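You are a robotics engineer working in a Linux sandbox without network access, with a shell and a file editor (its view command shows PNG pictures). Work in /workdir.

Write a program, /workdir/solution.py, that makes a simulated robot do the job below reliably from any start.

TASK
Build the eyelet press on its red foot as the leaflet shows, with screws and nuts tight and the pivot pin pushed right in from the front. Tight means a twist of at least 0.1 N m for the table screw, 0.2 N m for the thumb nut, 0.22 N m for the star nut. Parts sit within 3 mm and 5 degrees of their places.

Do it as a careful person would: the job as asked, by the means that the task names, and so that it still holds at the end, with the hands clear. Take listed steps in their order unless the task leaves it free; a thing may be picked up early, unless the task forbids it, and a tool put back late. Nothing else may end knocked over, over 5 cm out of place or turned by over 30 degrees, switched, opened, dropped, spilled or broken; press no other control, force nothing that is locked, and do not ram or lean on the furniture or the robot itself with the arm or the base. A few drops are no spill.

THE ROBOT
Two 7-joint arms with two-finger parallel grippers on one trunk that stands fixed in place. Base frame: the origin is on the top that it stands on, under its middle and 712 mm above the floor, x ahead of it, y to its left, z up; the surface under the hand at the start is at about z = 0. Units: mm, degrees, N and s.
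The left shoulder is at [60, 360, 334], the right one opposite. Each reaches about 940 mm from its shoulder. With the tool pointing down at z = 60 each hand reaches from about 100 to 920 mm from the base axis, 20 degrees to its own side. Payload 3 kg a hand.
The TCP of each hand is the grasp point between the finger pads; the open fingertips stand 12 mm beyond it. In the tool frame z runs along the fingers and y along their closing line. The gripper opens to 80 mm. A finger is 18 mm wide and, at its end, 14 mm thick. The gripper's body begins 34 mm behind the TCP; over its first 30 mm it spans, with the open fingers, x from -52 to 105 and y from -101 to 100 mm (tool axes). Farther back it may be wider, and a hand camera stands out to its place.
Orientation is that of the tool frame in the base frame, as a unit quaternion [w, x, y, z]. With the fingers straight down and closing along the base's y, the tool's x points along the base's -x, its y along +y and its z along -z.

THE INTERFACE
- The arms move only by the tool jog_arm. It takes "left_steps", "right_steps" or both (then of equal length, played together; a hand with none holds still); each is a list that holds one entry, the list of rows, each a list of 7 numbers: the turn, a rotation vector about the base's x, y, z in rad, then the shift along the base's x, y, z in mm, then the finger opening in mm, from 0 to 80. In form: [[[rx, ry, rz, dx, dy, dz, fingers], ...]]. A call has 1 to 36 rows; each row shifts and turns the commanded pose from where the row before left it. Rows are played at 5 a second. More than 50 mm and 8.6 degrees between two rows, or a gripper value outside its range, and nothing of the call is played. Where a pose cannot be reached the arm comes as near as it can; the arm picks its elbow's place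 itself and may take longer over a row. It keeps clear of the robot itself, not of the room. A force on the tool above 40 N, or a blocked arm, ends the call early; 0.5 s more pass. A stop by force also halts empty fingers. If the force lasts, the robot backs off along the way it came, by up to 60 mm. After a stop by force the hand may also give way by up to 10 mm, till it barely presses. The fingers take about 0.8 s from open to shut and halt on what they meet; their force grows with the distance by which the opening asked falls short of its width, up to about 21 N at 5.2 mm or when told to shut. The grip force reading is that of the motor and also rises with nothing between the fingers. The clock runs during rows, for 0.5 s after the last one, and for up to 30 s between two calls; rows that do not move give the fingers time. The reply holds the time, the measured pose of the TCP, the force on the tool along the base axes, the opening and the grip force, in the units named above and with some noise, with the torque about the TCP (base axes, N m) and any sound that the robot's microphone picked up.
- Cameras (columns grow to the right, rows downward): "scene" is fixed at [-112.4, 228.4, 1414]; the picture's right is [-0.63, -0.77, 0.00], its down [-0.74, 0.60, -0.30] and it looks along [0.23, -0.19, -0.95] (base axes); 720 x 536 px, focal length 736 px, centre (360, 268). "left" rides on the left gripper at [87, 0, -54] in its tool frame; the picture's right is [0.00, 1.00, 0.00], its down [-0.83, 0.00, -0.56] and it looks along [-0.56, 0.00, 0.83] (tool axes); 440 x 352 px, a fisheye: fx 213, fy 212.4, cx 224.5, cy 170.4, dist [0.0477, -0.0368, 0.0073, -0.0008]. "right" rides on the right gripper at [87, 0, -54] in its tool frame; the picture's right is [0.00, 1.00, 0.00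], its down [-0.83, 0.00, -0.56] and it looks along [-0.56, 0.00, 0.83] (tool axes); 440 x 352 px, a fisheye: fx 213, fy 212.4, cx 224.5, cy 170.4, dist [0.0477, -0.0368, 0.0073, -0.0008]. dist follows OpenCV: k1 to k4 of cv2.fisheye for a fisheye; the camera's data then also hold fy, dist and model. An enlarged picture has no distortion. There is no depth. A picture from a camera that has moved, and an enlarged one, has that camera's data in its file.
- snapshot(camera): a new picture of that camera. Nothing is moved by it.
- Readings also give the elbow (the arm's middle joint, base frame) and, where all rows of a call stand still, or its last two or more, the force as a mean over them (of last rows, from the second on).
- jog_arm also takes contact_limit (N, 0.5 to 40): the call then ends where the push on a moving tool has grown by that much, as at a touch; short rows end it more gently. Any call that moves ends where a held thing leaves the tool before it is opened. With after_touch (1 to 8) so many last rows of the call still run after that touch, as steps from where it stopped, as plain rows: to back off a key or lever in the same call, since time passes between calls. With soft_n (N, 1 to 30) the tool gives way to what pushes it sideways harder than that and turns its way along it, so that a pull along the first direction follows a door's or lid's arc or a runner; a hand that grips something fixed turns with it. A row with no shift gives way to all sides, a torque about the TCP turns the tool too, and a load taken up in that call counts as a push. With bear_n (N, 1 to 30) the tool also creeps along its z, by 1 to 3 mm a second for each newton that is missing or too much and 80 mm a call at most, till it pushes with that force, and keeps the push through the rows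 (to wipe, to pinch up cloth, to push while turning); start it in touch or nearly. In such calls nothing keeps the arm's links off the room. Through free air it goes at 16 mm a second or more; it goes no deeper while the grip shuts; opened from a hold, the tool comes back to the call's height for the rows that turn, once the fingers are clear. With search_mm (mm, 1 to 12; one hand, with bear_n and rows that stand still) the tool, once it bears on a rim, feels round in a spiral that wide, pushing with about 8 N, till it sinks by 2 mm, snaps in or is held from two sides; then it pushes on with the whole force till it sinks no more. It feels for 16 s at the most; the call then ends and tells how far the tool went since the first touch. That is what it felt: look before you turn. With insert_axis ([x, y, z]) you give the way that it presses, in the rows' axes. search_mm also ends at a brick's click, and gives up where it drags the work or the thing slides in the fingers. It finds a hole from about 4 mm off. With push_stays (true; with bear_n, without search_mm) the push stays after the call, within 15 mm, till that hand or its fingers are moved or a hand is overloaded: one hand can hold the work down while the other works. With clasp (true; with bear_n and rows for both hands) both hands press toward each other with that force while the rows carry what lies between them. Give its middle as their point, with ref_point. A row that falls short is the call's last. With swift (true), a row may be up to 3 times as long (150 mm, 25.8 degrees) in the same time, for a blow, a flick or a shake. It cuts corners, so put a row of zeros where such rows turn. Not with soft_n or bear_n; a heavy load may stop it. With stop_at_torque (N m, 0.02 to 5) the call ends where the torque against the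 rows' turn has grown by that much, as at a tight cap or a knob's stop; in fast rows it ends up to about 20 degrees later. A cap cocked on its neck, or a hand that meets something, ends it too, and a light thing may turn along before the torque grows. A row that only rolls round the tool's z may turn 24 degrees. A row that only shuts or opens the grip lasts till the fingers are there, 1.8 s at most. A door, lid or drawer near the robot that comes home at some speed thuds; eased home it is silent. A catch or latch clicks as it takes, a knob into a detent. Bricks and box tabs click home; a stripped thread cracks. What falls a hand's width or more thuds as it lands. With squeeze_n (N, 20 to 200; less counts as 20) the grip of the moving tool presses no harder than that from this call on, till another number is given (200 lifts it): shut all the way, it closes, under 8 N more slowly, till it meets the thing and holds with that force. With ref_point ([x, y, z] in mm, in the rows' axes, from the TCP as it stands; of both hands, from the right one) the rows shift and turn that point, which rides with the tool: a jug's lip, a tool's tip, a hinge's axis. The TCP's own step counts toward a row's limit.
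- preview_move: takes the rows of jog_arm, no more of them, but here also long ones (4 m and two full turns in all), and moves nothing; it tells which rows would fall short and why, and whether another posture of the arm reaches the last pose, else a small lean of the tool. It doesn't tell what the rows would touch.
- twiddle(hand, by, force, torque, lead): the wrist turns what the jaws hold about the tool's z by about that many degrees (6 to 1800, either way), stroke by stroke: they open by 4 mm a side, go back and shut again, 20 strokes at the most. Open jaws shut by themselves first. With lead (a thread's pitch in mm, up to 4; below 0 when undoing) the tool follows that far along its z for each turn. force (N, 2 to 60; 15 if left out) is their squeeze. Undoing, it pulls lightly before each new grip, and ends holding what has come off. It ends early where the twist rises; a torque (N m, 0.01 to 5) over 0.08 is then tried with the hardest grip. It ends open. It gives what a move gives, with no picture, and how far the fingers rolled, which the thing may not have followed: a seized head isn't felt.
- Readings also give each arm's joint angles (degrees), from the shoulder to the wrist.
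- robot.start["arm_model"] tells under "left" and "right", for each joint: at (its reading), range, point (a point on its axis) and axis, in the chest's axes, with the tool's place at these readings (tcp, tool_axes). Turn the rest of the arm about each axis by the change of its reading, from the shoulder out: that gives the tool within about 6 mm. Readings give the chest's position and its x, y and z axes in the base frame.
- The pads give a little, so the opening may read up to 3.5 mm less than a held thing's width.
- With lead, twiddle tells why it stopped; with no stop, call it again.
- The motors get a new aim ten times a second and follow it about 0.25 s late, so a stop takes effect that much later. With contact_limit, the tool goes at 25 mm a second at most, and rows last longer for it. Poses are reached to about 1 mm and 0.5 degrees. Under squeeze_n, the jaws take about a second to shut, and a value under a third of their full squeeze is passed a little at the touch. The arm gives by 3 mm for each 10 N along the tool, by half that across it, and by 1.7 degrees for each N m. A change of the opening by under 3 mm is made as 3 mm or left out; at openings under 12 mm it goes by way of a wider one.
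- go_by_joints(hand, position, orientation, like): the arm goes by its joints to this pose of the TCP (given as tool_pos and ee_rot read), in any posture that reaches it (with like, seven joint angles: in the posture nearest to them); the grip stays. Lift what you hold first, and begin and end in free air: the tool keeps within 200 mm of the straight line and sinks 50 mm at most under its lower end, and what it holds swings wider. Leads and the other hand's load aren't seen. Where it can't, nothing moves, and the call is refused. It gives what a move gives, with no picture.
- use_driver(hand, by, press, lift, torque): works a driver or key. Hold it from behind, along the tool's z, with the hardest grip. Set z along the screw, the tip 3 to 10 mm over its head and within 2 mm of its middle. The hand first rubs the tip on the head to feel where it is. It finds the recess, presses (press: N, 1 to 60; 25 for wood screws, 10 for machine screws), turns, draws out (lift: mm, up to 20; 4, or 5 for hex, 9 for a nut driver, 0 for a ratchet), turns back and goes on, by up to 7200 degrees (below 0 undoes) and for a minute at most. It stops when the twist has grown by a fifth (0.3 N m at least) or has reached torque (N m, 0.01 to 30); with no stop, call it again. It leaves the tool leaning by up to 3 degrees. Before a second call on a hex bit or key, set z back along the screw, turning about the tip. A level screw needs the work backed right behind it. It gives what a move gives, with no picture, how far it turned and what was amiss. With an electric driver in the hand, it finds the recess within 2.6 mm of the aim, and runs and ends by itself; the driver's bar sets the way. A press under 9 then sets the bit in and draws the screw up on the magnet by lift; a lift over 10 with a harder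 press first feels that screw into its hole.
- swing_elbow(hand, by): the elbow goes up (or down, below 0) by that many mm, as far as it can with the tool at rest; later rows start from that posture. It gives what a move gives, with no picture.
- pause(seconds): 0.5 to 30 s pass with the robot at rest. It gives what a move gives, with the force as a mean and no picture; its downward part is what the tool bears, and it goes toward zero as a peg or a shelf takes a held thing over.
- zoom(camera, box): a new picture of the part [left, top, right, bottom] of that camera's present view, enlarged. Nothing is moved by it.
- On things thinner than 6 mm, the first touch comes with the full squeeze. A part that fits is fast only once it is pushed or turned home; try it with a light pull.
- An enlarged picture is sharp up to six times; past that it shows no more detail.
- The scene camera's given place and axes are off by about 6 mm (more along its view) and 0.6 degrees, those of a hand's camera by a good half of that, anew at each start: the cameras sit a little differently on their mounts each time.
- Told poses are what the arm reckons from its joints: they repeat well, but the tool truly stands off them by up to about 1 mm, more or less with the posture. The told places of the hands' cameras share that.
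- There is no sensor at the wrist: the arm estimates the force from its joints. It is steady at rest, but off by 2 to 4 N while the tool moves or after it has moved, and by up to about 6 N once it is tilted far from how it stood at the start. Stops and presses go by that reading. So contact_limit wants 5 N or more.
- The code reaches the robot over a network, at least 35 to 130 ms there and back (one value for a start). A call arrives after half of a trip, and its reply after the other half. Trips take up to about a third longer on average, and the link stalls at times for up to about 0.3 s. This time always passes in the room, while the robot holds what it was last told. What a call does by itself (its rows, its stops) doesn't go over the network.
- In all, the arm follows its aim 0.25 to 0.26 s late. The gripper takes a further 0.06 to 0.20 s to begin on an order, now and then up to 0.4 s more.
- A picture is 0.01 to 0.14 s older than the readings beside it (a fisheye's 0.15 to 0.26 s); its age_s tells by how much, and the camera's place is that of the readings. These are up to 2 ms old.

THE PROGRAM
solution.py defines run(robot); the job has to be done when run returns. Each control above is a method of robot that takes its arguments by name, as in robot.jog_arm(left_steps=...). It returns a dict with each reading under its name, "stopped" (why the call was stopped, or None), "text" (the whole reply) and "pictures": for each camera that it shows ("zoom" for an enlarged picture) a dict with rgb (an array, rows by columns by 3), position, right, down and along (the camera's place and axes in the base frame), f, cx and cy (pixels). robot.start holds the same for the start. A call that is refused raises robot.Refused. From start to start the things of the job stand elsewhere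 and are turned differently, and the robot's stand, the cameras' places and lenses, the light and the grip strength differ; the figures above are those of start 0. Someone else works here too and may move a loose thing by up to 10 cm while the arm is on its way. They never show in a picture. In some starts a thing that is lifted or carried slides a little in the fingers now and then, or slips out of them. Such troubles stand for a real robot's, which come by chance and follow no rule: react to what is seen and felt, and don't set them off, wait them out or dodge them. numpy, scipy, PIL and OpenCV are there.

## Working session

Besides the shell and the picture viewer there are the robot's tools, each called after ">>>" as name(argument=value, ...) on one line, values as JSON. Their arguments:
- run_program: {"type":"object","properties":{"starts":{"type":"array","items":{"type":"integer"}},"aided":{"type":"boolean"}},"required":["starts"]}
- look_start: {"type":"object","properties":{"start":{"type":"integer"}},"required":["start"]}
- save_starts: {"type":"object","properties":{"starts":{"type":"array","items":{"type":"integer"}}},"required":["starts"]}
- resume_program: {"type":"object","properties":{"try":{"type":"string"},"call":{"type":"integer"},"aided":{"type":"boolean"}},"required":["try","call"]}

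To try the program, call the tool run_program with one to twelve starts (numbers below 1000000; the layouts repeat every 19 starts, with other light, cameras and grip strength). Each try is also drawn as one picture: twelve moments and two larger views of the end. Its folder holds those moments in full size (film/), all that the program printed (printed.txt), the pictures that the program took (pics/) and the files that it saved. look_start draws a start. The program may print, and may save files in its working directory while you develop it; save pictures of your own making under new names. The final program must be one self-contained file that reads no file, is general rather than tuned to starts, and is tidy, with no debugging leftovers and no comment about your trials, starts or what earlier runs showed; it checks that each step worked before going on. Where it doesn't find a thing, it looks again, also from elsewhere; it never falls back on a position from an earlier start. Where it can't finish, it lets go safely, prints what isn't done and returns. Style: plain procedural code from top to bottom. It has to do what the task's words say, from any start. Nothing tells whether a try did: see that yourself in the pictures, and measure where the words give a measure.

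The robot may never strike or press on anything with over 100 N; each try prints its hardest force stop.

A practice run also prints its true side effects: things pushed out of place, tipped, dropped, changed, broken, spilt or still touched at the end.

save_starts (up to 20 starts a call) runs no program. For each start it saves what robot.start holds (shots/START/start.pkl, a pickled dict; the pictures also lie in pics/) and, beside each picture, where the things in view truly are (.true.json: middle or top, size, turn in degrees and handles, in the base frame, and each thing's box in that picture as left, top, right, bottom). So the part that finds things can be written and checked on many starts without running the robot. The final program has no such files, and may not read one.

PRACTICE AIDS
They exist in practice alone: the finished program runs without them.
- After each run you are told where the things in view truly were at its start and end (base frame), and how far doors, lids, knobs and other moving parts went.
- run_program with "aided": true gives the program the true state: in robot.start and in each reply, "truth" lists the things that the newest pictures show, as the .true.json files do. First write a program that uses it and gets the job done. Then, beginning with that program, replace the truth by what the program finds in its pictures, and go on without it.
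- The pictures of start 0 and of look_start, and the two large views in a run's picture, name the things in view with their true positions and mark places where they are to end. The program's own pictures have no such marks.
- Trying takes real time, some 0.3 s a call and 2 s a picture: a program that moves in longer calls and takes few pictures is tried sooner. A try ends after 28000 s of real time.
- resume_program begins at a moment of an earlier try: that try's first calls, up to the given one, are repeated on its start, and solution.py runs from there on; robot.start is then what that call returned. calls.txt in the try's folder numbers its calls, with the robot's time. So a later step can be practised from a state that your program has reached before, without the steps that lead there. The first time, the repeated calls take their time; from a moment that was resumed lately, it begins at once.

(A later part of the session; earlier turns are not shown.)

```bash
cd /workdir && cat dev/parts.py dev/fit.py
```

```text
SIDEWAYS, OTHER_SIDE, LENGTHWAYS = frame(roll=90), frame(roll=-90), frame(tilt=90)
SHEET, CAGE = frame(tilt=-63.2), frame((0, 0, 265), tilt=-90)
CHEEK = [[34.3, 22], [66.3, 22], [66.3, 71], [59.3, 78], [41.3, 78], [34.3, 71]]
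STAR = disc(2, sides=48) * (17.25 + 1.93 * np.cos(np.arange(48) * np.pi / 4))[:, None]
MODELS = dict(
    foot=build(prism(oblong(194, 84, 50, 0, 12), 1, 19), prism(oblong(190, 80, 50), 19, 20, ''), hole(disc(10.3), 20),
               *[hole(disc(5.8, x), 20) for x in (-28, 28)],
               *[prism(disc(10.4, x, side * y), 20, 24.3, 't', weight=.3) for x, y in ((-33, 35), (137, 31)) for side in (1, -1)],
               prism(disc(6.1, 63), 20, 40.4, 's'), prism(oblong(20, 20, 117), 20, 98.5, 'bs', weight=2),
               prism(oblong(16.5, 16.5, 117), 98.5, 101.7, 't'), prism(disc(8, 117), 101.7, 121.2, 's'), gap=4),
    tray=build(prism(oblong(199, 148), 0, 8, 'tb'), prism(oblong(90.7, 32, -50, 52, 4), 8, 17.5, 't'),
               prism(oblong(32, 32, 22.2, 52, 4), 8, 19.8, 't'), hole(disc(10.4, 22.2, 52), 19.8),
               prism(oblong(32, 32, 72.1, 52, 4), 8, 37.5, 't'), prism(oblong(11.7, 23.8, -24), 8, 13, 't'),
               *[prism(oblong(7.3, 6, x, y), 8, 20.5, 't') for x in (61.5, 78) for y in (-36.5, -50.3)], gap=5),
    leaflet=build(prism(oblong(54, 123, 46, -134, 7), -1, 0, 't', SHEET, 2), prism(oblong(297, 420, 148.5), -2, 0, 't', SHEET),
                  *[hole(oblong(88, 80, 141 + 88 * row, 80 * column), 0, SHEET, .5) for row in (0, 1) for column in range(-2, 3)],
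                  *[hole(oblong(88, width, 53, y), 0, SHEET, .5) for width, y in ((80, 160), (160, 40), (160, -120))], gap=10),
    fan=build(prism(disc(40, 10, -75), 40, 42, '', CAGE),
              *lathed(CAGE, (-5, 200, ''), (28, 268, ''), (38, 268, 'tb'), (73, 185, 't'), (81, 90, 't')),
              prism(disc(100), -110, -5, 's', CAGE), prism(disc(205, -10), 0, 22, 't'),
              prism(disc(60, 40), 22, 220, ''), prism(disc(70, -62), 22, 55, ''), gap=12),
    driver=build(*lathed(LENGTHWAYS, (-25, 24.8, ''), (-8, 25.5, 'bs'), (-3, 23, 's'), (0, 16, 'st')),
                 *lathed(LENGTHWAYS, (-103, 18, ''), (-100, 26, 'bs'), (-95, 31, 's'), (-88, 32.5, 'st'), (-58, 32.5, 's'),
                         (-40, 29.5, 's'), (-25, 24.8, 's')),
                 prism(disc(6), 0, 86, 'st', LENGTHWAYS), *lathed(LENGTHWAYS, (86, 5.6, ''), (97, 5.4, 's'), (101, 1.5, 's'))),
    table=build(prism(oblong(80, 54, corner=4.2), 0, 8), hole(disc(10.9), 8), *[hole(disc(6.65, x), 8) for x in (-28, 28)]),
    screw=build(prism(disc(11), 18, 21.3), prism(disc(5.9), 1, 18, 's'), prism(disc(9), 21.3, 22, ''), prism(disc(4), 0, 1, ''), gap=2),
    anvil=build(prism(disc(20), 20.5, 30), prism(disc(9.8), 0, 20.5, 's'), prism(disc(5), 30, 34, 't', weight=.3)),
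    guide=build(prism(oblong(36, 48, corner=2), 0, 10), prism(oblong(5, 48, -15.5), 10, 18, 'ts'), hole(disc(6.6, 4), 10)),
    thumb=build(prism(disc(25.8), 6.8, 16), prism(disc(15), 0, 6.8, 'bs'), hole(disc(6.3), 16)),
    tube=build(prism(oblong(32, 32, corner=3.4), 0, 60), hole(oblong(20.9, 20.9), 60)),
    arm=build(prism(oblong(156, 34, 59, 0, 7.8), 0, 21.6), hole(oblong(20.6, 20.6, 117), 21.6), hole(disc(13), 22),
              prism(disc(30.9, sides=12), 21.6, 24.6, 't'), prism(CHEEK, 6.7, 12.7, at=SIDEWAYS),
              prism(CHEEK, -12.7, -6.7, at=SIDEWAYS), prism(oblong(3, 13.4, 35.8), 22, 56.9, 't'),
              hole(disc(8.8, 50.3, 65), 12.7, SIDEWAYS), hole(disc(8.8, 50.3, -65), 12.7, OTHER_SIDE)),
    spring=build(prism(disc(22.6), 0, 26)),
    collar=build(prism(disc(32), 0, 8), hole(disc(9), 8)),
    ram=build(prism(disc(22), 79.5, 88), prism(disc(11.8), 0, 79.5, 's')),
    star=build(prism(STAR, 5, 16), prism(disc(18), 0, 5, 'bs'), hole(disc(8.5), 16)),
    lever=build(prism(disc(17.6), -130, -76, 'bs', LENGTHWAYS), prism(oblong(64, 11.8, -44), -7, 7, 'tb'),
                prism([[-8, -12], [8, -12], [12, -8], [12, 8], [8, 12], [-8, 12], [-12, 8], [-12, -8]], -5.9, 5.9, at=SIDEWAYS),
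                hole(disc(9), 5.9, SIDEWAYS), hole(disc(9), 5.9, OTHER_SIDE)),
    pin=build(prism(disc(19), 0, 12, at=SIDEWAYS), prism(disc(8), -36, 0, 's', SIDEWAYS)),
)
NEUTRAL = (-.05, .03)
COLOURS = dict(leaflet=((-1.3, -.4), (.15, .7), (.02, .3)), fan=((-.7, .2), (-.7, -.15), (-.2, .05)),
               foot=((-1.3, -.7), (.4, .7), (.15, .35)), arm=((-1.35, -.7), (.35, .65), (.12, .3)),
               tray=((-.9, -.2), (.55, 1.1), (-.25, -.05)), driver=((-.9, -.2), (-.8, -.3), (-.05, .2)),
               table=((-.95, -.4), (0, .18), NEUTRAL), collar=((-.95, -.4), (0, .18), NEUTRAL),
               screw=((-1, -.2), (0, .25), NEUTRAL), ram=((-.9, -.2), (0, .2), NEUTRAL),
               guide=((-.6, .3), (0, .22), NEUTRAL), spring=((-1.3, -.6), (-.55, -.25), (-.03, .08)),
               anvil=((-1.15, -.4), (.6, 1.15), (-.27, -.1)), thumb=((-1.15, -.4), (.6, 1.15), (-.27, -.1)),
               pin=((-.8, -.2), (.9, 1.3), (-.45, -.28)), tube=((-1.6, -.8), (-.08, .1), NEUTRAL),
               star=((-1.6, -.85), (-.08, .1), NEUTRAL), lever=((-1.7, -.95), (-.08, .1), NEUTRAL))
LEVEL, ALL_ROUND = np.eye(4), range(0, 360, 4)
UPRIGHT = dict(foot=[(LEVEL, ALL_ROUND)], tray=[(LEVEL, ALL_ROUND)], leaflet=[(LEVEL, range(-20, 21, 2))],
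               fan=[(LEVEL, range(-30, 51, 5))], driver=[(frame((0, 0, 12.3), tilt=3.5), range(0, 360, 3))],
               table=[(LEVEL, range(0, 180, 6))], guide=[(LEVEL, range(0, 360, 9))], tube=[(LEVEL, range(0, 90, 10))],
               arm=[(LEVEL, ALL_ROUND)], star=[(LEVEL, range(0, 60, 12))], anvil=[(LEVEL, [0]), (frame((0, 0, 8)), [0])],
               lever=[(frame((0, 0, height), tilt=-1.3), ALL_ROUND) for height in (12.3, 20.3)],
               **{name: [(LEVEL, [0])] for name in ('thumb', 'spring', 'collar')})
SURE = dict(leaflet=.28, fan=.28, driver=.27, spring=.33)
def project(view, points):
    """Pixels of points that are given in the camera's frame."""
    return points[..., :2] / np.maximum(points[..., 2:], 1.) * view['f'] + view['centre']


def hidden(points, eye, planes):
    """Which points have a solid between them and the eye."""
    if not len(planes) or not len(points):
        return np.zeros(len(points), bool)
    start = planes[..., :3] @ points.T + planes[..., 3:]
    slope = (planes[..., :3] @ eye + planes[..., 3])[..., None] - start
    cut = -start / np.where(np.abs(slope) < 1e-9, 1e-9, slope)
    enter = np.where(slope <= -1e-9, cut, 0).max(1)
    leave = np.where(slope > -1e-9, cut, 1).min(1)
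    return (leave > enter).any(0)


def in_sight(model, view, to_camera, blockers=None):
    """Indices of the model's edge samples that the picture shows; blockers are planes in the camera's frame."""
    eye = inv(to_camera)[:3, 3]
    ray = unit(eye - model['points'])
    one, two = dot(ray, model['face1']), dot(ray, model['face2'])
    seen = np.where(model['smooth'], one * two < 0, np.maximum(one, two) > .05)
    points = carry(to_camera, model['points'])
    pixels = project(view, points)
    seen &= (points[:, 2] > 20) & (pixels > 4).all(1) & (pixels < view['size'] - 4).all(1)
    seen &= np.abs(dot(ray, model['along'])) < .985
    index = np.flatnonzero(seen)
    index = index[~hidden(model['points'][index], eye, model['planes'])]
    if blockers is not None:
        index = index[~hidden(points[index], np.zeros(3), blockers)]
    return index


def edge_profiles(model, view, to_camera, index, reach):
    """Pixels and normals of the samples, and the edge strength along each normal, a pixel a step."""
    pixels = project(view, carry(to_camera, model['points'][index]))
    ahead = project(view, carry(to_camera, model['points'][index] + .1 * model['along'][index]))
    along = unit(ahead - pixels)
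    normal = along[:, ::-1] * [1, -1]
    line = pixels[:, None] - .5 + np.arange(-reach - 2, reach + 3)[:, None] * normal[:, None]
    colours = sum(cv2.remap(view['tone'], (line + s * along[:, None]).astype(np.float32), None, cv2.INTER_LINEAR,
                            borderMode=cv2.BORDER_REPLICATE) for s in (-2, 0, 2)) / 3
    return pixels, normal, np.linalg.norm(colours[:, 2:] - colours[:, :-2], axis=2) / view['grain']


def nearest_edges(strength, reach):
    """For each profile, the offset and the sureness of its likeliest edge."""
    left, mid, right = strength[:, :-2], strength[:, 1:-1], strength[:, 2:]
    offsets = np.arange(-reach, reach + 1)
    sure = np.where((mid >= left) & (mid > right), mid * mid / (mid * mid + 30), 0)
    merit = sure * np.minimum(mid, 60) ** .3 / (1 + (1.5 * offsets / reach) ** 2)
    pick = np.arange(len(mid)), merit.argmax(1)
    shift = .5 * (left[pick] - right[pick]) / np.minimum(left[pick] - 2 * mid[pick] + right[pick], -1e-6)
    return offsets[pick[1]] + np.clip(shift, -.5, .5), sure[pick]


def rough_fit(model, views, placed, spread):
    """Of many unknowns drawn within the spread, those that lay most of the model on edges."""
    best, samples = np.zeros(len(spread)), []
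    steps = [placed(.1 * e) for e in np.eye(len(best))]
    for k, (view, to_camera) in enumerate(zip(views, placed(best))):
        index = in_sight(model, view, to_camera, view.get('blockers'))
        if len(index) >= 8:
            index = index[::1 + len(index) // 150]
            pixels, normal, _ = edge_profiles(model, view, to_camera, index, 1)
            slopes = 10 * np.array([project(view, carry(step[k], model['points'][index])) - pixels for step in steps])
            kinds = np.round(np.arctan2(normal[:, 1], normal[:, 0]) * 8 / np.pi).astype(int) % 8
            samples.append((np.array(list(edge_maps(view, 1).values())), kinds, pixels, slopes, model['weight'][index]))
    for share in (1, .5, .25, .1):
        tries = np.r_[[best], best + share * spread * state['chance'].normal(size=(600, len(best)))]
        merit = -.01 * dot(tries / spread, tries / spread)
        for maps, kinds, pixels, slopes, weight in samples:
            spots = np.clip(pixels + np.tensordot(tries, slopes, 1), 0, np.array(maps.shape[:0:-1]) - 1).astype(int)
            merit += maps[kinds, spots[..., 1], spots[..., 0]] @ weight / weight.sum() / len(samples)
        best = tries[merit.argmax()]
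    return best


def fit(model, views, placed, spread, reaches=None):
    """The unknowns that lay the model's edges on the pictures' edges.

    placed(x) gives the model's pose in each view's camera frame; spread is how far each unknown may be from 0.
    Edges are sought within each of the reaches (pixels) in turn, or without them within the whole spread.
    """
    spread = np.array(spread, float)
    x = np.zeros(len(spread)) if reaches else rough_fit(model, views, placed, spread)
    for reach in reaches or (5, 4, 3, 2, 2):
        matches = []
        for view, to_camera in zip(views, placed(x)):
            index = in_sight(model, view, to_camera, view.get('blockers'))
            if len(index) < 8:
                matches.append((np.zeros((0, 3)), np.zeros((0, 2)), np.zeros(0), np.zeros(0)))
                continue
            pixels, normal, strength = edge_profiles(model, view, to_camera, index, reach)
            offset, sure = nearest_edges(strength, reach)
            weight = model['weight'][index]
            matches.append((model['points'][index], normal, dot(normal, pixels) + offset, sure * weight / weight.mean()))

        def misses(values):
            return np.concatenate([dot(m[1], project(view, carry(to_camera, m[0]))) - m[2]
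                                   for m, view, to_camera in zip(matches, views, placed(values))])
        weight = np.concatenate([m[3] for m in matches])
        miss = misses(x)
        slopes = np.array([(misses(x + 1e-3 * e) - miss) * 1e3 for e in np.eye(len(x))]).T
        step = np.zeros(len(x))
        for scale in np.maximum(reach * np.array([.6, .4, .3, .2, .2]), .7):
            w = weight / (1 + ((miss + slopes @ step) / scale) ** 2) ** 2 / (9 + scale ** 2)
            step = -np.linalg.solve(slopes.T @ (slopes * w[:, None]) + np.diag(spread ** -2),
                                    slopes.T @ (w * miss) + x / spread ** 2)
        x = x + step
    return x
```

```bash
cd /workdir && cat dev/see.py dev/body.py dev/io.py
```

```text
def camera_pose(picture):
    pose = frame(picture['position'])
    pose[:3, :3] = Rotation.from_matrix(np.array([picture[k] for k in ('right', 'down', 'along')]).T).as_matrix()
    return pose


def make_view(camera, picture):
    """A picture with what the searches and fits need of it."""
    tone = cv2.GaussianBlur(np.log(picture['rgb'].astype(np.float32) + 25), (0, 0), .9)
    pixels = tone[::4, ::4].reshape(-1, 3)
    light = pixels.sum(1)
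    white = np.median(pixels[(light >= np.quantile(light, .6)) & (light <= np.quantile(light, .95))], axis=0)
    state['whites'][camera].append(white)
    usual = np.median(state['whites'][camera][:30], axis=0)
    white = white if np.ptp(white - usual) < .12 else usual
    grain = np.quantile(np.linalg.norm(tone[::3, 2:] - tone[::3, :-2], axis=2), .35)
    return dict(camera=camera, told=camera_pose(picture), f=picture['f'], centre=np.array([picture['cx'], picture['cy']]), tone=tone,
                size=np.array(tone.shape[1::-1]), white=white, grain=max(.003, float(grain)))


def eye_of(view):
    return view['told'] @ state['mount'][view['camera']]


def colours_of(view, pixels=None):
    """Lightness, warmth and redness against the picture's white."""
    tone = view['tone'] if pixels is None else view['tone'][pixels[:, 1], pixels[:, 0]]
    return (tone - view['white']) @ np.float32([[1 / 3, 1, .5], [1 / 3, 0, -1], [1 / 3, -1, .5]])


def colour_match(name, colours):
    low, high = np.float32(COLOURS[name.rstrip('12')]).T
    off = np.maximum(np.maximum(low - colours, colours - high), 0) / np.float32([.25, .12, .1])
    return np.exp(-.5 * dot(off, off))


def edge_maps(view, spread):
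    """How clearly each pixel lies near an edge that runs in each of eight directions."""
    dx, dy = (cv2.Sobel(view['tone'], cv2.CV_32F, *order) / (4 * view['grain']) for order in ((1, 0), (0, 1)))
    xx, yy, xy = dot(dx, dx), dot(dy, dy), dot(dx, dy)
    power = xx + yy
    ridge = power / (power + 60) * (power > .6 * cv2.dilate(power, np.ones((5, 5))))
    double = np.arctan2(2 * xy, xx - yy)
    disk = cv2.getStructuringElement(cv2.MORPH_ELLIPSE, (2 * spread + 1,) * 2)
    maps = [cv2.dilate(ridge * np.clip(2.5 * np.cos(double - np.float32(k * np.pi / 4)) - 1.3, 0, 1), disk) for k in range(8)]
    return {kind: m - .7 * cv2.blur(m, (12 * spread + 1,) * 2) for kind, m in enumerate(maps)}


def unbounded(view):
    return dict(view, size=view['size'] + 4000, centre=view['centre'] + 2000)


def suggest(view, half, wanted, step):
    """For each (name, resting pose, yaws), the likeliest poses within a square of the top round the view's aim."""
    eye, centre, reach, count = eye_of(view), view['aim'] * [1, 1, 0], 75, int(half / step)
    to_camera, size = inv(eye), 2 * count + 1
    maps = edge_maps(view, int(max(1, round(.75 * step * view['f'] / carry(to_camera, centre)[2]))))
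    lens = np.array([[view['f'], 0, view['centre'][0] - .5], [0, view['f'], view['centre'][1] - .5], [0, 0, 1]])
    corner, colours, layers, found = centre - np.array([1, 1, 0]) * (count + reach) * step, colours_of(view), {}, []

    def tally(kinds, points):
        levels = np.round(points[:, 2] / (5 * step)) * 5 * step
        points = points + (points - eye[:3, 3]) * ((levels - points[:, 2]) / (points[:, 2] - eye[2, 3]))[:, None]
        offsets = np.clip(np.round((points - centre)[:, :2] / step).astype(int) + reach, 0, 2 * reach)
        total = np.zeros((size, size), np.float32)
        for kind, level, (i, j) in zip(kinds, levels.tolist(), offsets.tolist()):
            if (kind, level) not in layers:
                warp = lens @ (to_camera @ np.array([[step, 0, 0, 0], [0, step, 0, 0], [*corner[:2], level, 1]]).T)[:3]
                layers[kind, level] = cv2.warpPerspective(maps[kind], warp, (size + 2 * reach,) * 2,
                                                          flags=cv2.WARP_INVERSE_MAP | cv2.INTER_LINEAR)
            total += layers[kind, level][j:j + size, i:i + size]
        return total / len(points)
    for name, rest, yaws in wanted:
        model = model_of(name)
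        maps[name] = cv2.blur(colour_match(name, colours), (3, 3))
        centred = frame(-ball_round(carry(rest, model['skin']))[:3] * [1, 1, 0]) @ rest
        probes = model['patch'][np.linspace(0, len(model['patch']) - 1, 10).astype(int)]
        best, best_yaw = np.zeros((2, size, size), np.float32)
        for yaw in yaws:
            pose = frame(centre, yaw) @ centred
            tint = np.minimum(1, 1.5 * tally([name] * 10, carry(pose, probes)))
            if tint.max() < .7:
                continue
            index = in_sight(model, unbounded(view), to_camera @ pose)
            if len(index) < 12:
                continue
            total = np.cumsum(model['weight'][index])
            index = index[np.searchsorted(total, (np.arange(72) + .5) / 72 * total[-1])]
            points = model['points'][index]
            along = np.subtract(*project(view, carry(to_camera @ pose, [points + model['along'][index], points])))
            kinds = np.round(np.arctan2(-along[:, 0], along[:, 1]) * 8 / np.pi).astype(int) % 8
            votes = tint * tally(kinds.tolist(), carry(pose, points))
            best_yaw[votes > best] = yaw
            best = np.maximum(best, votes)
        peaks = np.argwhere((best == cv2.dilate(best, np.ones((11, 11)))) & (best > max(.14, .75 * best.max())))
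        for j, i in sorted(peaks, key=lambda peak: -best[tuple(peak)])[:3]:
            found.append((best[j, i], name, frame(centre + (np.array([i, j, count]) - count) * step, best_yaw[j, i]) @ centred))
    return found


def evidence(name, pose, view, by_colour):
    """How well a picture bears out the thing at this pose, from 0 to 1, and the share of it that is in sight."""
    model, to_camera = model_of(name), inv(eye_of(view)) @ pose
    index = in_sight(model, view, to_camera, view['blockers'])
    patch = carry(to_camera, model['patch'])
    pixels = project(view, patch[~hidden(patch, np.zeros(3), view['blockers'])]).astype(int)
    pixels = pixels[(pixels >= 0).all(1) & (pixels < view['size']).all(1)]
    if len(index) < 12 or len(pixels) < 12:
        return 0., 0.
    weight = model['weight'][index]
    _, normal, strength = edge_profiles(model, view, to_camera, index, 8)
    peaks = np.where(strength > .8 * cv2.dilate(strength, np.ones((1, 5))), strength ** 2 / (strength ** 2 + 30), 0)
    hits = cv2.dilate(peaks, np.ones((1, 3)))
    support = hits[:, 9] - .5 * hits[:, [1, 3, 15, 17]].mean(1)
    overall = weight @ support / weight.sum()
    facing = weight * (disc(2, sides=8)[:4] @ normal.T) ** 8 / weight.sum()
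    weakest = ((facing @ support + .02 * overall) / (facing.sum(1) + .02)).min()
    colour = np.median(colours_of(view, pixels), axis=0)
    share = weight.sum() / model['weight'][in_sight(model, unbounded(view), to_camera)].sum()
    return max(0., overall + weakest) / 2 * (colour_match(name, colour) if by_colour else 1), share
def hand_boxes(opening):
    """The left half of a hand as boxes (low and high corners) in the tool frame: three of a finger, then the rest."""
    y = opening / 2
    return np.array([[[-10, y, -8], [10, y + 14, 12]], [[-10.5, y, -18], [10.5, y + 21, -8]],
                     [[-10.5, y, -34], [10.5, y + 27, -18]], [[-21, -102, -100], [21, 102, -33.3]],
                     [[-52, -17, -80], [-20, 17, -44]], [[20, -7, -100], [64, 7, -76]], [[64, -7, -95], [78, 7, -69]],
                     [[75, -15, -85], [107, 15, -47]], [[-44, -44, -160], [44, 44, -100]]])


def hand_balls(opening):
    y = opening / 2
    return np.array([*[[0, side * (y + 8), 2, 15] for side in (1, -1)], *[[0, side * (y + 13), -20, 20] for side in (1, -1)],
                     *[[0, place, height, 29] for place in (-82, -50, -17, 17, 50, 82) for height in (-53, -82)],
                     [-36, 0, -62, 28], [50, 0, -86, 20], [91, 0, -66, 28], [0, 0, -125, 52]])


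def carry_balls(poses, balls):
    placed = np.tile(np.asarray(balls, float), (len(poses), 1, 1))
    placed[..., :3] = placed[..., :3] @ poses[:, :3, :3].transpose(0, 2, 1) + poses[:, None, :3, 3]
    return placed


def arm_balls(hand, joints):
    """Tool poses, and balls (x, y, z, radius) that cover the links from the shoulder to the wrist."""
    poses, s = forward(hand, joints)
    shoulder, z = SHOULDER[hand] + 0 * s['top'], poses[:, :3, 2]
    balls = [(shoulder + way * s['axis2'], 66) for way in (-68, 0, 68)]
    balls += [(shoulder + way * s['upper'], 64) for way in (70, 140, 210, 270)]
    balls += [(s['elbow'] + way * s['axis4'], 64) for way in (-52, 0, 52)]
    balls += [(s['root'] + way * s['fore'] + aside * s['axis6'], radius) for way, aside, radius in
              ((60, 0, 64), (125, 5, 62), (190, 35, 56), (255, 66, 46), (320, 76, 46), (384, 76, 56), (384, 0, 58))]
    balls += [(s['knuckle'] + way * z, 54) for way in (-35, 10, 55)]
    return poses, np.stack([np.c_[centre, np.full(len(z), radius)] for centre, radius in balls], 1)


STAND = np.array([*[[19 - .222 * z, 0, z, 28] for z in range(130, 800, 30)], *[[-130, y, 860, 90] for y in (-50, 50)],
                  [0, 0, 8, 46], [0, 0, 55, 36], *[[x, 0, 100, 36] for x in (-100, -65, -30, 5)], [45, 0, 100, 26],
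                  *[[60 + x, side * 360, z, radius] for side in (1, -1) for x, z, radius in
                    ((0, 30, 80), (-70, 45, 94), (0, 110, 68), (0, 180, 66), (0, 250, 68))]])


def robot_balls(hand, joints, opening=80):
    poses, links = arm_balls(hand, joints)
    return np.r_[links[0], carry_balls(poses, hand_balls(opening))[0]]
FLIP = np.diag([-1., 1, -1, 1])
STILL = [0.] * 6


def ask(control, **arguments):
    reply = getattr(state['robot'], control)(**arguments)
    state['reading'].update(reply)
    return reply


def read(hand, what):
    return np.array(state['reading'][f'{hand}_{what}'], float)


def tool(hand):
    pose = np.eye(4)
    pose[:3, :3] = Rotation.from_quat(np.roll(read(hand, 'ee_rot'), -1)).as_matrix()
    pose[:3, 3] = read(hand, 'tool_pos')
    return pose


def raised(pose, height):
    return frame((0, 0, height)) @ pose


def difference(pose, target):
    """The turn (rad) and shift from one pose to another, as in a row."""
    return np.r_[Rotation.from_matrix(target[:3, :3] @ pose[:3, :3].T).as_rotvec(), target[:3, 3] - pose[:3, 3]]


def jog(hand, rows, **options):
    """Plays rows; those without an opening keep the last one. Gives the reason of a stop, if any."""
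    full = []
    for row in rows:
        state['opening'][hand] = row[6] if len(row) > 6 else state['opening'][hand]
        full.append([float(value) for value in (*row[:6], state['opening'][hand])])
    for first in range(0, len(full), 36):
        stopped = ask('jog_arm', **{hand + '_steps': [full[first:first + 36]]}, **options)['stopped']
        if stopped:
            return stopped
    return None


def glide(hand, target, step=25., rest=0, **options):
    """Moves the tool along a straight line."""
    change = difference(tool(hand), target)
    count = int(np.ceil(max(np.linalg.norm(change[3:]) / step, np.linalg.norm(change[:3]) / .12, 1)))
    return jog(hand, [change / count] * count + [STILL] * rest, **options)


def line_up(hand, target, within=.25):
    """Corrects the tool's pose in free air till it is at the target."""
    for _ in range(6):
        miss = difference(tool(hand), target)
        if np.linalg.norm(miss[3:] * [1, 1, .5]) < within and np.linalg.norm(miss[:3]) < .004:
            return
        if glide(hand, target, 4, rest=2, contact_limit=8):
            raise Trouble('the hand met something while lining up')


def set_fingers(hand, opening):
    if opening != state['opening'][hand]:
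        jog(hand, [[*STILL, opening]] * 3)
```

```bash
cd /workdir && cat dev/plan.py dev/find.py
```

```text
BACK_WALL, SIDE_WALL_FROM_FAN, LEAST_SIDE_ROOM = 695., 440., 590.


def model_of(name):
    return MODELS[name.rstrip('12')]


def points_of(things):
    return np.concatenate([np.zeros((0, 3))] + [carry(pose, model_of(name)['skin']) for name, pose in things.items()])


def thinned(points, gap):
    return points[np.unique(np.round(points / gap) @ [1, 1e3, 1e6], return_index=True)[1]]


def surroundings(things, others, floor=0.):
    """What an arm keeps clear of: things, walls, a level below it, the stand and the given balls of the other arm."""
    side = state['things']['fan'][1, 3] + SIDE_WALL_FROM_FAN if 'fan' in state['things'] else LEAST_SIDE_ROOM
    points = points_of(things)
    return dict(points=points, tree=cKDTree(np.r_[thinned(points, 6), [[0, 0, -1e3]]], leafsize=32), side=side,
                floor=floor, others=np.r_[STAND, others])


def other_arm(hand):
    poses, links = arm_balls(OTHER[hand], read(OTHER[hand], 'joint angles'))
    return np.r_[links[0], carry_balls(poses, carried_balls(OTHER[hand]))[0]]


def ball_gaps(these, those):
    """Least gap between each row's balls and the others."""
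    squares = (dot(these[..., :3], these[..., :3])[..., None] + dot(those[..., :3], those[..., :3])[..., None, :]
               - 2 * these[..., :3] @ np.swapaxes(those[..., :3], -1, -2))
    return (np.sqrt(np.maximum(squares, 0)) - these[..., 3:] - those[..., None, :, 3]).min((-1, -2))


def room_gaps(balls, around):
    x, y, z, radius = np.moveaxis(balls, -1, 0)
    nearest = around['tree'].query(balls[..., :3], distance_upper_bound=105)[0]
    return (np.min([nearest, BACK_WALL - x, around['side'] - y, z - around['floor']], axis=0) - radius).min(-1)


def clearance(hand, joints, around, carried=None):
    """The free space round the arm in each posture; the hand and its load count if their balls are given."""
    poses, links = arm_balls(hand, joints)
    grip = carry_balls(poses, hand_balls(60) if carried is None else carried)
    outer = np.concatenate([links[:, 7:], grip], 1)
    counted = links[:, 7:] if carried is None else outer
    return np.min([room_gaps(counted, around), ball_gaps(counted, around['others']),
                   ball_gaps(outer[:, 9:], links[:, :6]), np.full(len(poses), 40)], axis=0)


def load_balls(name, hold):
    points = thinned(carry(hold, model_of(name)['skin']), 12)
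    return np.c_[points, np.full(len(points), 8)]


def carried_balls(hand):
    balls = hand_balls(float(read(hand, 'width')))
    return np.r_[balls, load_balls(*state['held'][hand])] if hand in state['held'] else balls


def hand_gap(pose, opening, balls):
    """The free space between the hand and the balls or the top; what lies under the fingertips doesn't count."""
    boxes = hand_boxes(opening)
    heights = pose[2, 3] + (boxes * [pose[2, 0], -abs(pose[2, 1]), pose[2, 2]]).min(1).sum(1)
    local = (balls[:, :3] - pose[:3, 3]) @ pose[:3, :3]
    near = (np.abs(local - [25, 0, -70]) - balls[:, 3:] < [100, 120, 105]).all(1)
    near &= balls[:, 2] + balls[:, 3] > min(heights[0] - .5, heights[1:].min() - 6)
    local, radii = local[near], balls[near, 3]
    local[:, 1] = np.abs(local[:, 1])
    gap = min(15., heights[3:].min()) if heights.min() > .5 else 0.
    for low, high in boxes if len(local) else ():
        outside = np.maximum(np.maximum(low - local, local - high), 0)
        gap = min(gap, (np.sqrt(dot(outside, outside)) - radii).min())
    return gap


def awkwardness(hand, joints):
    level = np.abs(forward(hand, joints)[1]['axis4'][:, 2])
    return 12 * level ** 2 + (joints[:, 2] / 60) ** 2 + (np.maximum(0, 22 - joint_room(joints)) / 6) ** 2


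def posture_for(hand, poses, around, carried=None, near=None):
    """The cost and the joint angles (at the first pose) of the best posture that follows the poses freely."""
    chain = inverse(hand, poses[0])
    if not len(chain):
        return np.inf, None
    cost = awkwardness(hand, chain) + (0 if near is None else np.abs(chain - near).max(1) / 60)
    keep = np.argsort(cost)[:24:2]
    first = chain = chain[keep]
    cost, gap = cost[keep], clearance(hand, first, around, carried)
    worst = np.zeros(len(first))
    for pose in poses[1:]:
        options = inverse(hand, pose)
        if not len(options):
            return np.inf, None
        jumps = np.linalg.norm(chain[:, None] - options, axis=2)
        chain = options[jumps.argmin(1)]
        worst = np.maximum(worst, awkwardness(hand, chain) + np.maximum(0, jumps.min(1) - 50) / 5)
        gap = np.minimum(gap, clearance(hand, chain, around))
    cost = np.where(gap > 10, cost + worst + ((40 - gap) / 12) ** 2, np.inf)
    return cost.min(), first[cost.argmin()]


def route(hand, goal, around):
    """Postures from the present one to the goal with free straight ways between them."""
    start, carried, chance = read(hand, 'joint angles'), carried_balls(hand), state['chance']
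    ends = clearance(hand, np.array([start, goal]), around, carried)
    nodes = np.array([start, goal])
    for spread in (0, 10, 20, 35, 50):
        extra = start + chance.uniform(-.1, 1.1, (8 * spread, 1)).clip(0, 1) * (goal - start)
        extra = extra + spread * (chance.normal(size=extra.shape) * [1, .6, .6, .8, .6, .8, 1] - [0, .5, 0, .3, 0, 0, 0])
        extra = extra[joint_room(extra) > 6]
        if len(extra):
            nodes = np.r_[nodes[:2], extra[clearance(hand, extra, around, carried) > 32]]
        lengths = np.linalg.norm((nodes[:, None] - nodes) * [1, 1, 1, 1, .5, .5, .3], axis=2) + 15
        free = set()
        for _ in range(120):
            before = dijkstra(lengths, indices=1, return_predecessors=True)[1]
            if before[0] < 0:
                break
            order = [0]
            while order[-1] != 1:
                order.append(before[order[-1]])
            for a, b in zip(order, order[1:]):
                if (a, b) not in free:
                    way = between(nodes[a], nodes[b], 4)
                    need = np.min([np.full(len(way), 22), *[gap - 3 + .3 * np.linalg.norm(way - end, axis=1)
                                                           for gap, end in zip(ends, (start, goal))]], axis=0)
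                    if (clearance(hand, way, around, carried) < need).any():
                        lengths[a, b] = lengths[b, a] = 0
                        break
                    free.add((a, b))
            else:
                return nodes[order[1:]]
    raise Trouble(f'no free way for the {hand} arm')


def go_by_joints(hand, start, end, halvings=2):
    """One straight stretch between postures. If it is refused, its halves are tried, and at last rows along it."""
    poses = forward(hand, between(start, end, 2))[0]
    try:
        stopped = ask('go_by_joints', hand=hand, position=poses[-1][:3, 3].tolist(), like=end.tolist(),
                      orientation=np.roll(Rotation.from_matrix(poses[-1][:3, :3]).as_quat(), 1).tolist())['stopped']
    except state['robot'].Refused:
        log('   refused', hand, start, end, 'other', read(OTHER[hand], 'joint angles'), pp(poses[-1]))
        if halvings:
            go_by_joints(hand, start, (start + end) / 2, halvings - 1)
            return go_by_joints(hand, (start + end) / 2, end, halvings - 1)
        stopped = any(glide(hand, pose, 5, contact_limit=15) for pose in poses[::-4][::-1])
    if stopped or not alike(tool(hand), poses[-1], 15, 6):
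        raise Trouble(f'the {hand} arm was stopped on its way')


def travel(hand, goal, floor=100.):
    """Takes the arm through free air to a posture."""
    state['plans'].pop(hand, None)
    for stop in route(hand, goal, surroundings(state['things'], other_arm(hand), floor)):
        start = read(hand, 'joint angles')
        if np.abs(stop - start).max() > 1:
            postures = np.linspace(start, stop, 1 + int(np.ceil((np.abs(stop - start) / [45, 45, 50, 50, 70, 70, 150]).max())))
            for a, b in zip(postures, postures[1:]):
                go_by_joints(hand, a, b)


def rests(hand):
    """Postures in which an arm waits, high and folded."""
    around = surroundings(state['things'], np.zeros((0, 4)))
    options = np.array([[-turn, -30, 0, 115, 0, 95, 0] for turn in (45, 80, 0, -30)], float)
    return options[clearance(hand, options, around, hand_balls(80)) > 30]
CORNERS = unit(np.array([[x, y, z] for x in (-1, 0, 1) for y in (-1, 0, 1) for z in (-1, 0, 1) if 0 < x * x + y * y + z * z < 3.]))


def robot_solids(camera):
    """The planes and bounding balls of the robot's parts, as things that hide."""
    balls, planes = [STAND], []
    for hand in HANDS:
        opening = float(read(hand, 'width'))
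        balls.append(robot_balls(hand, read(hand, 'joint angles'), opening)[:17 if hand == camera else None])
    balls = np.concatenate(balls)
    planes = np.dstack([np.tile(CORNERS, (len(balls), 1, 1)), -balls[:, :3] @ CORNERS.T - balls[:, 3:]])
    if camera in HANDS:
        boxes = hand_boxes(float(read(camera, 'width')))
        for low, high in np.r_[boxes[:4], boxes[:3] * [1, -1, 1]]:
            middle, half = (low + high) / 2, np.abs(high - low) / 2 + .7
            planes = np.r_[planes, [np.c_[CORNERS, -CORNERS @ middle - np.abs(CORNERS) @ half] @ inv(tool(camera))]]
            balls = np.r_[balls, [[*carry(tool(camera), middle), np.linalg.norm(half)]]]
    return planes, balls


def look(camera, point, radius):
    """An enlarged picture of a point's surroundings, or None if the camera doesn't have it in view."""
    lens = state['lens'][camera]
    local = carry(inv((tool(camera) if camera in HANDS else np.eye(4)) @ lens['place'] @ state['mount'][camera]), point)
    off = np.arctan2(np.hypot(*local[:2]), local[2])
    if off > 1.2:
        return None
    if lens.get('model') == 'fisheye':
        bent, distance = off * (1 + np.dot(lens['dist'], off ** np.arange(2, 9, 2))), np.linalg.norm(local)
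    else:
        bent, distance = np.tan(off), local[2]
    pixel = lens['f'] * bent * unit(local[:2]) + [lens['cx'], lens['cy']]
    size, half = np.array(lens['rgb'].shape[1::-1]), lens['f'] * min(.8, radius / distance)
    if (pixel < 8 - .5 * half).any() or (pixel > size - 8 + .5 * half).any():
        return None
    box = np.r_[np.maximum(pixel - half, 0), np.minimum(pixel + half, size)]
    try:
        view = make_view(camera, ask('zoom', camera=camera, box=box.tolist())['pictures']['zoom'])
    except state['robot'].Refused:
        return None
    return dict(view, aim=np.array(point, float), robot=robot_solids(camera))


def all_things():
    return {**state['things'], **{name: tool(hand) @ hold for hand, (name, hold) in state['held'].items()}}


def screened(view, name, pose, things):
    """The view, with the solids that may hide this thing in it."""
    planes, balls = ([part] for part in view['robot'])
    for other, place in things.items():
        if other != name:
            planes.append(model_of(other)['planes'] @ inv(place))
            balls.append(carry_balls(place[None], model_of(other)['balls'])[0])
    planes, balls, eye = np.concatenate(planes), np.concatenate(balls), eye_of(view)
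    own = ball_round(carry(pose, model_of(name)['skin']))
    sight, offsets = own[:3] - eye[:3, 3], balls[:, :3] - eye[:3, 3]
    share = np.clip(offsets @ sight / (sight @ sight), 0, 1)
    near = np.linalg.norm(offsets - share[:, None] * sight, axis=1) < balls[:, 3] + share * own[3]
    near &= (balls[:, 2] < 700) | (np.linalg.norm(offsets, axis=1) > balls[:, 3] + 70)
    return dict(view, blockers=planes[near] @ eye)


def settle(name, pose, views, spread, reaches=None, slack=0., things=None, about=None):
    """Fits a thing's pose to the views; gives it with its score and how much of the thing was in sight.

    The spread is (sideways, height, tilt, yaw), or six numbers in the frame about; slack is that of each camera place.
    """
    views = [screened(view, name, pose, all_things() if things is None else things) for view in views]
    middle = frame(ball_round(carry(pose, model_of(name)['skin']))[:3]) if about is None else about
    spread = np.array(spread)[[0, 0, 1, 2, 2, 3]] if about is None else spread
    stops = np.unique([np.round(view['told'][:3, 3]) for view in views], axis=0, return_inverse=True)[1].ravel()
    cameras = [inv(eye_of(view)) for view in views]

    def places(x):
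        moved = middle @ nudge(x[:6]) @ inv(middle) @ pose
        return moved, [nudge([*x[6 + 3 * stop:9 + 3 * stop], 0, 0, 0]) @ moved for stop in stops]
    x = fit(model_of(name), views, lambda x: [camera @ place for camera, place in zip(cameras, places(x)[1])],
            np.r_[spread, np.full(3 * stops.max() + 3, slack + .01)], reaches)
    moved, seen = places(x)
    score, share = np.array([evidence(name, place, view, about is None) for place, view in zip(seen, views)]).T
    weight = np.where(share > .2, share ** 2, 0)
    return moved, score @ weight / (weight.sum() + .05), weight.sum()


def best_views(pose, views, name):
    """From each camera place, the picture that has the thing nearest its middle."""
    middle, chosen = ball_round(carry(pose, model_of(name)['skin']))[:3], {}
    for view in sorted(views, key=lambda view: -np.linalg.norm(view['aim'] - middle)):
        pixel = project(view, carry(inv(eye_of(view)), middle))
        if (pixel > 0).all() and (pixel < view['size']).all():
            chosen[tuple(np.round(view['told'][:3, 3]))] = view
    return list(chosen.values())


def overlap(name, pose, things):
    """Whether the thing would lie inside one of the others."""
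    for other, place in things.items():
        for a, b, relative in ((name, other, inv(place) @ pose), (other, name, inv(pose) @ place)):
            planes = model_of(b)['planes']
            inside = ((planes[..., :3] @ carry(relative, model_of(a)['patch']).T + planes[..., 3:]).max(1) < 1).any(0)
            if other not in (name, 'tray') and inside.mean() > .4:
                return True
    return False


def find(names, views, half, poses=UPRIGHT, step=2., slack=1.5):
    """Searches the views for the named things and notes those that it finds. Gives the names of the others."""
    wanted = [(name, *resting) for name in names for resting in poses.get(name.rstrip('12'), [])]
    guesses = sorted([(*guess, view) for view in views for guess in suggest(view, half, wanted, step)], key=lambda g: -g[0])
    known = {name: pose for name, pose in all_things().items() if name not in names}
    rated = []
    for name in names:
        spread, checked, tried = (2 * step, 4, 2 if name in ('lever', 'driver') else .01, 4), [], []
        for _, _, pose, view in [guess for guess in guesses if guess[1] == name][:40]:
            if pose[0, 3] < BACK_WALL and not overlap(name, pose, known):
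                pose, score, sight = settle(name, pose, [view], (step, .1, .01, 3), (5, 3), 0, known)
                checked.append((score * min(1, 2 * sight), pose))
        for _, pose in sorted(checked, key=lambda entry: -entry[0]):
            seen = best_views(pose, views, name)
            if seen and len(tried) < 4 and not any(alike(pose, other, 12, 20) for other in tried):
                tried.append(pose)
                pose, score, sight = settle(name, pose, seen, spread, (10, 6, 4, 2), slack, known)
                rated.append((score * (.9 + .1 * min(sight, 2)), name, pose))
    missing = list(names)
    for score, name, pose in sorted(rated, key=lambda entry: -entry[0]):
        if name in missing and score > SURE.get(name, .4) and not overlap(name, pose, known):
            state['things'][name] = known[name] = pose
            missing.remove(name)
    state['rated'] = rated
    return missing


def alike(pose, other, distance, angle):
    change = difference(pose, other)
    return np.linalg.norm(change[3:]) < distance and np.degrees(np.linalg.norm(change[:3])) < angle
```

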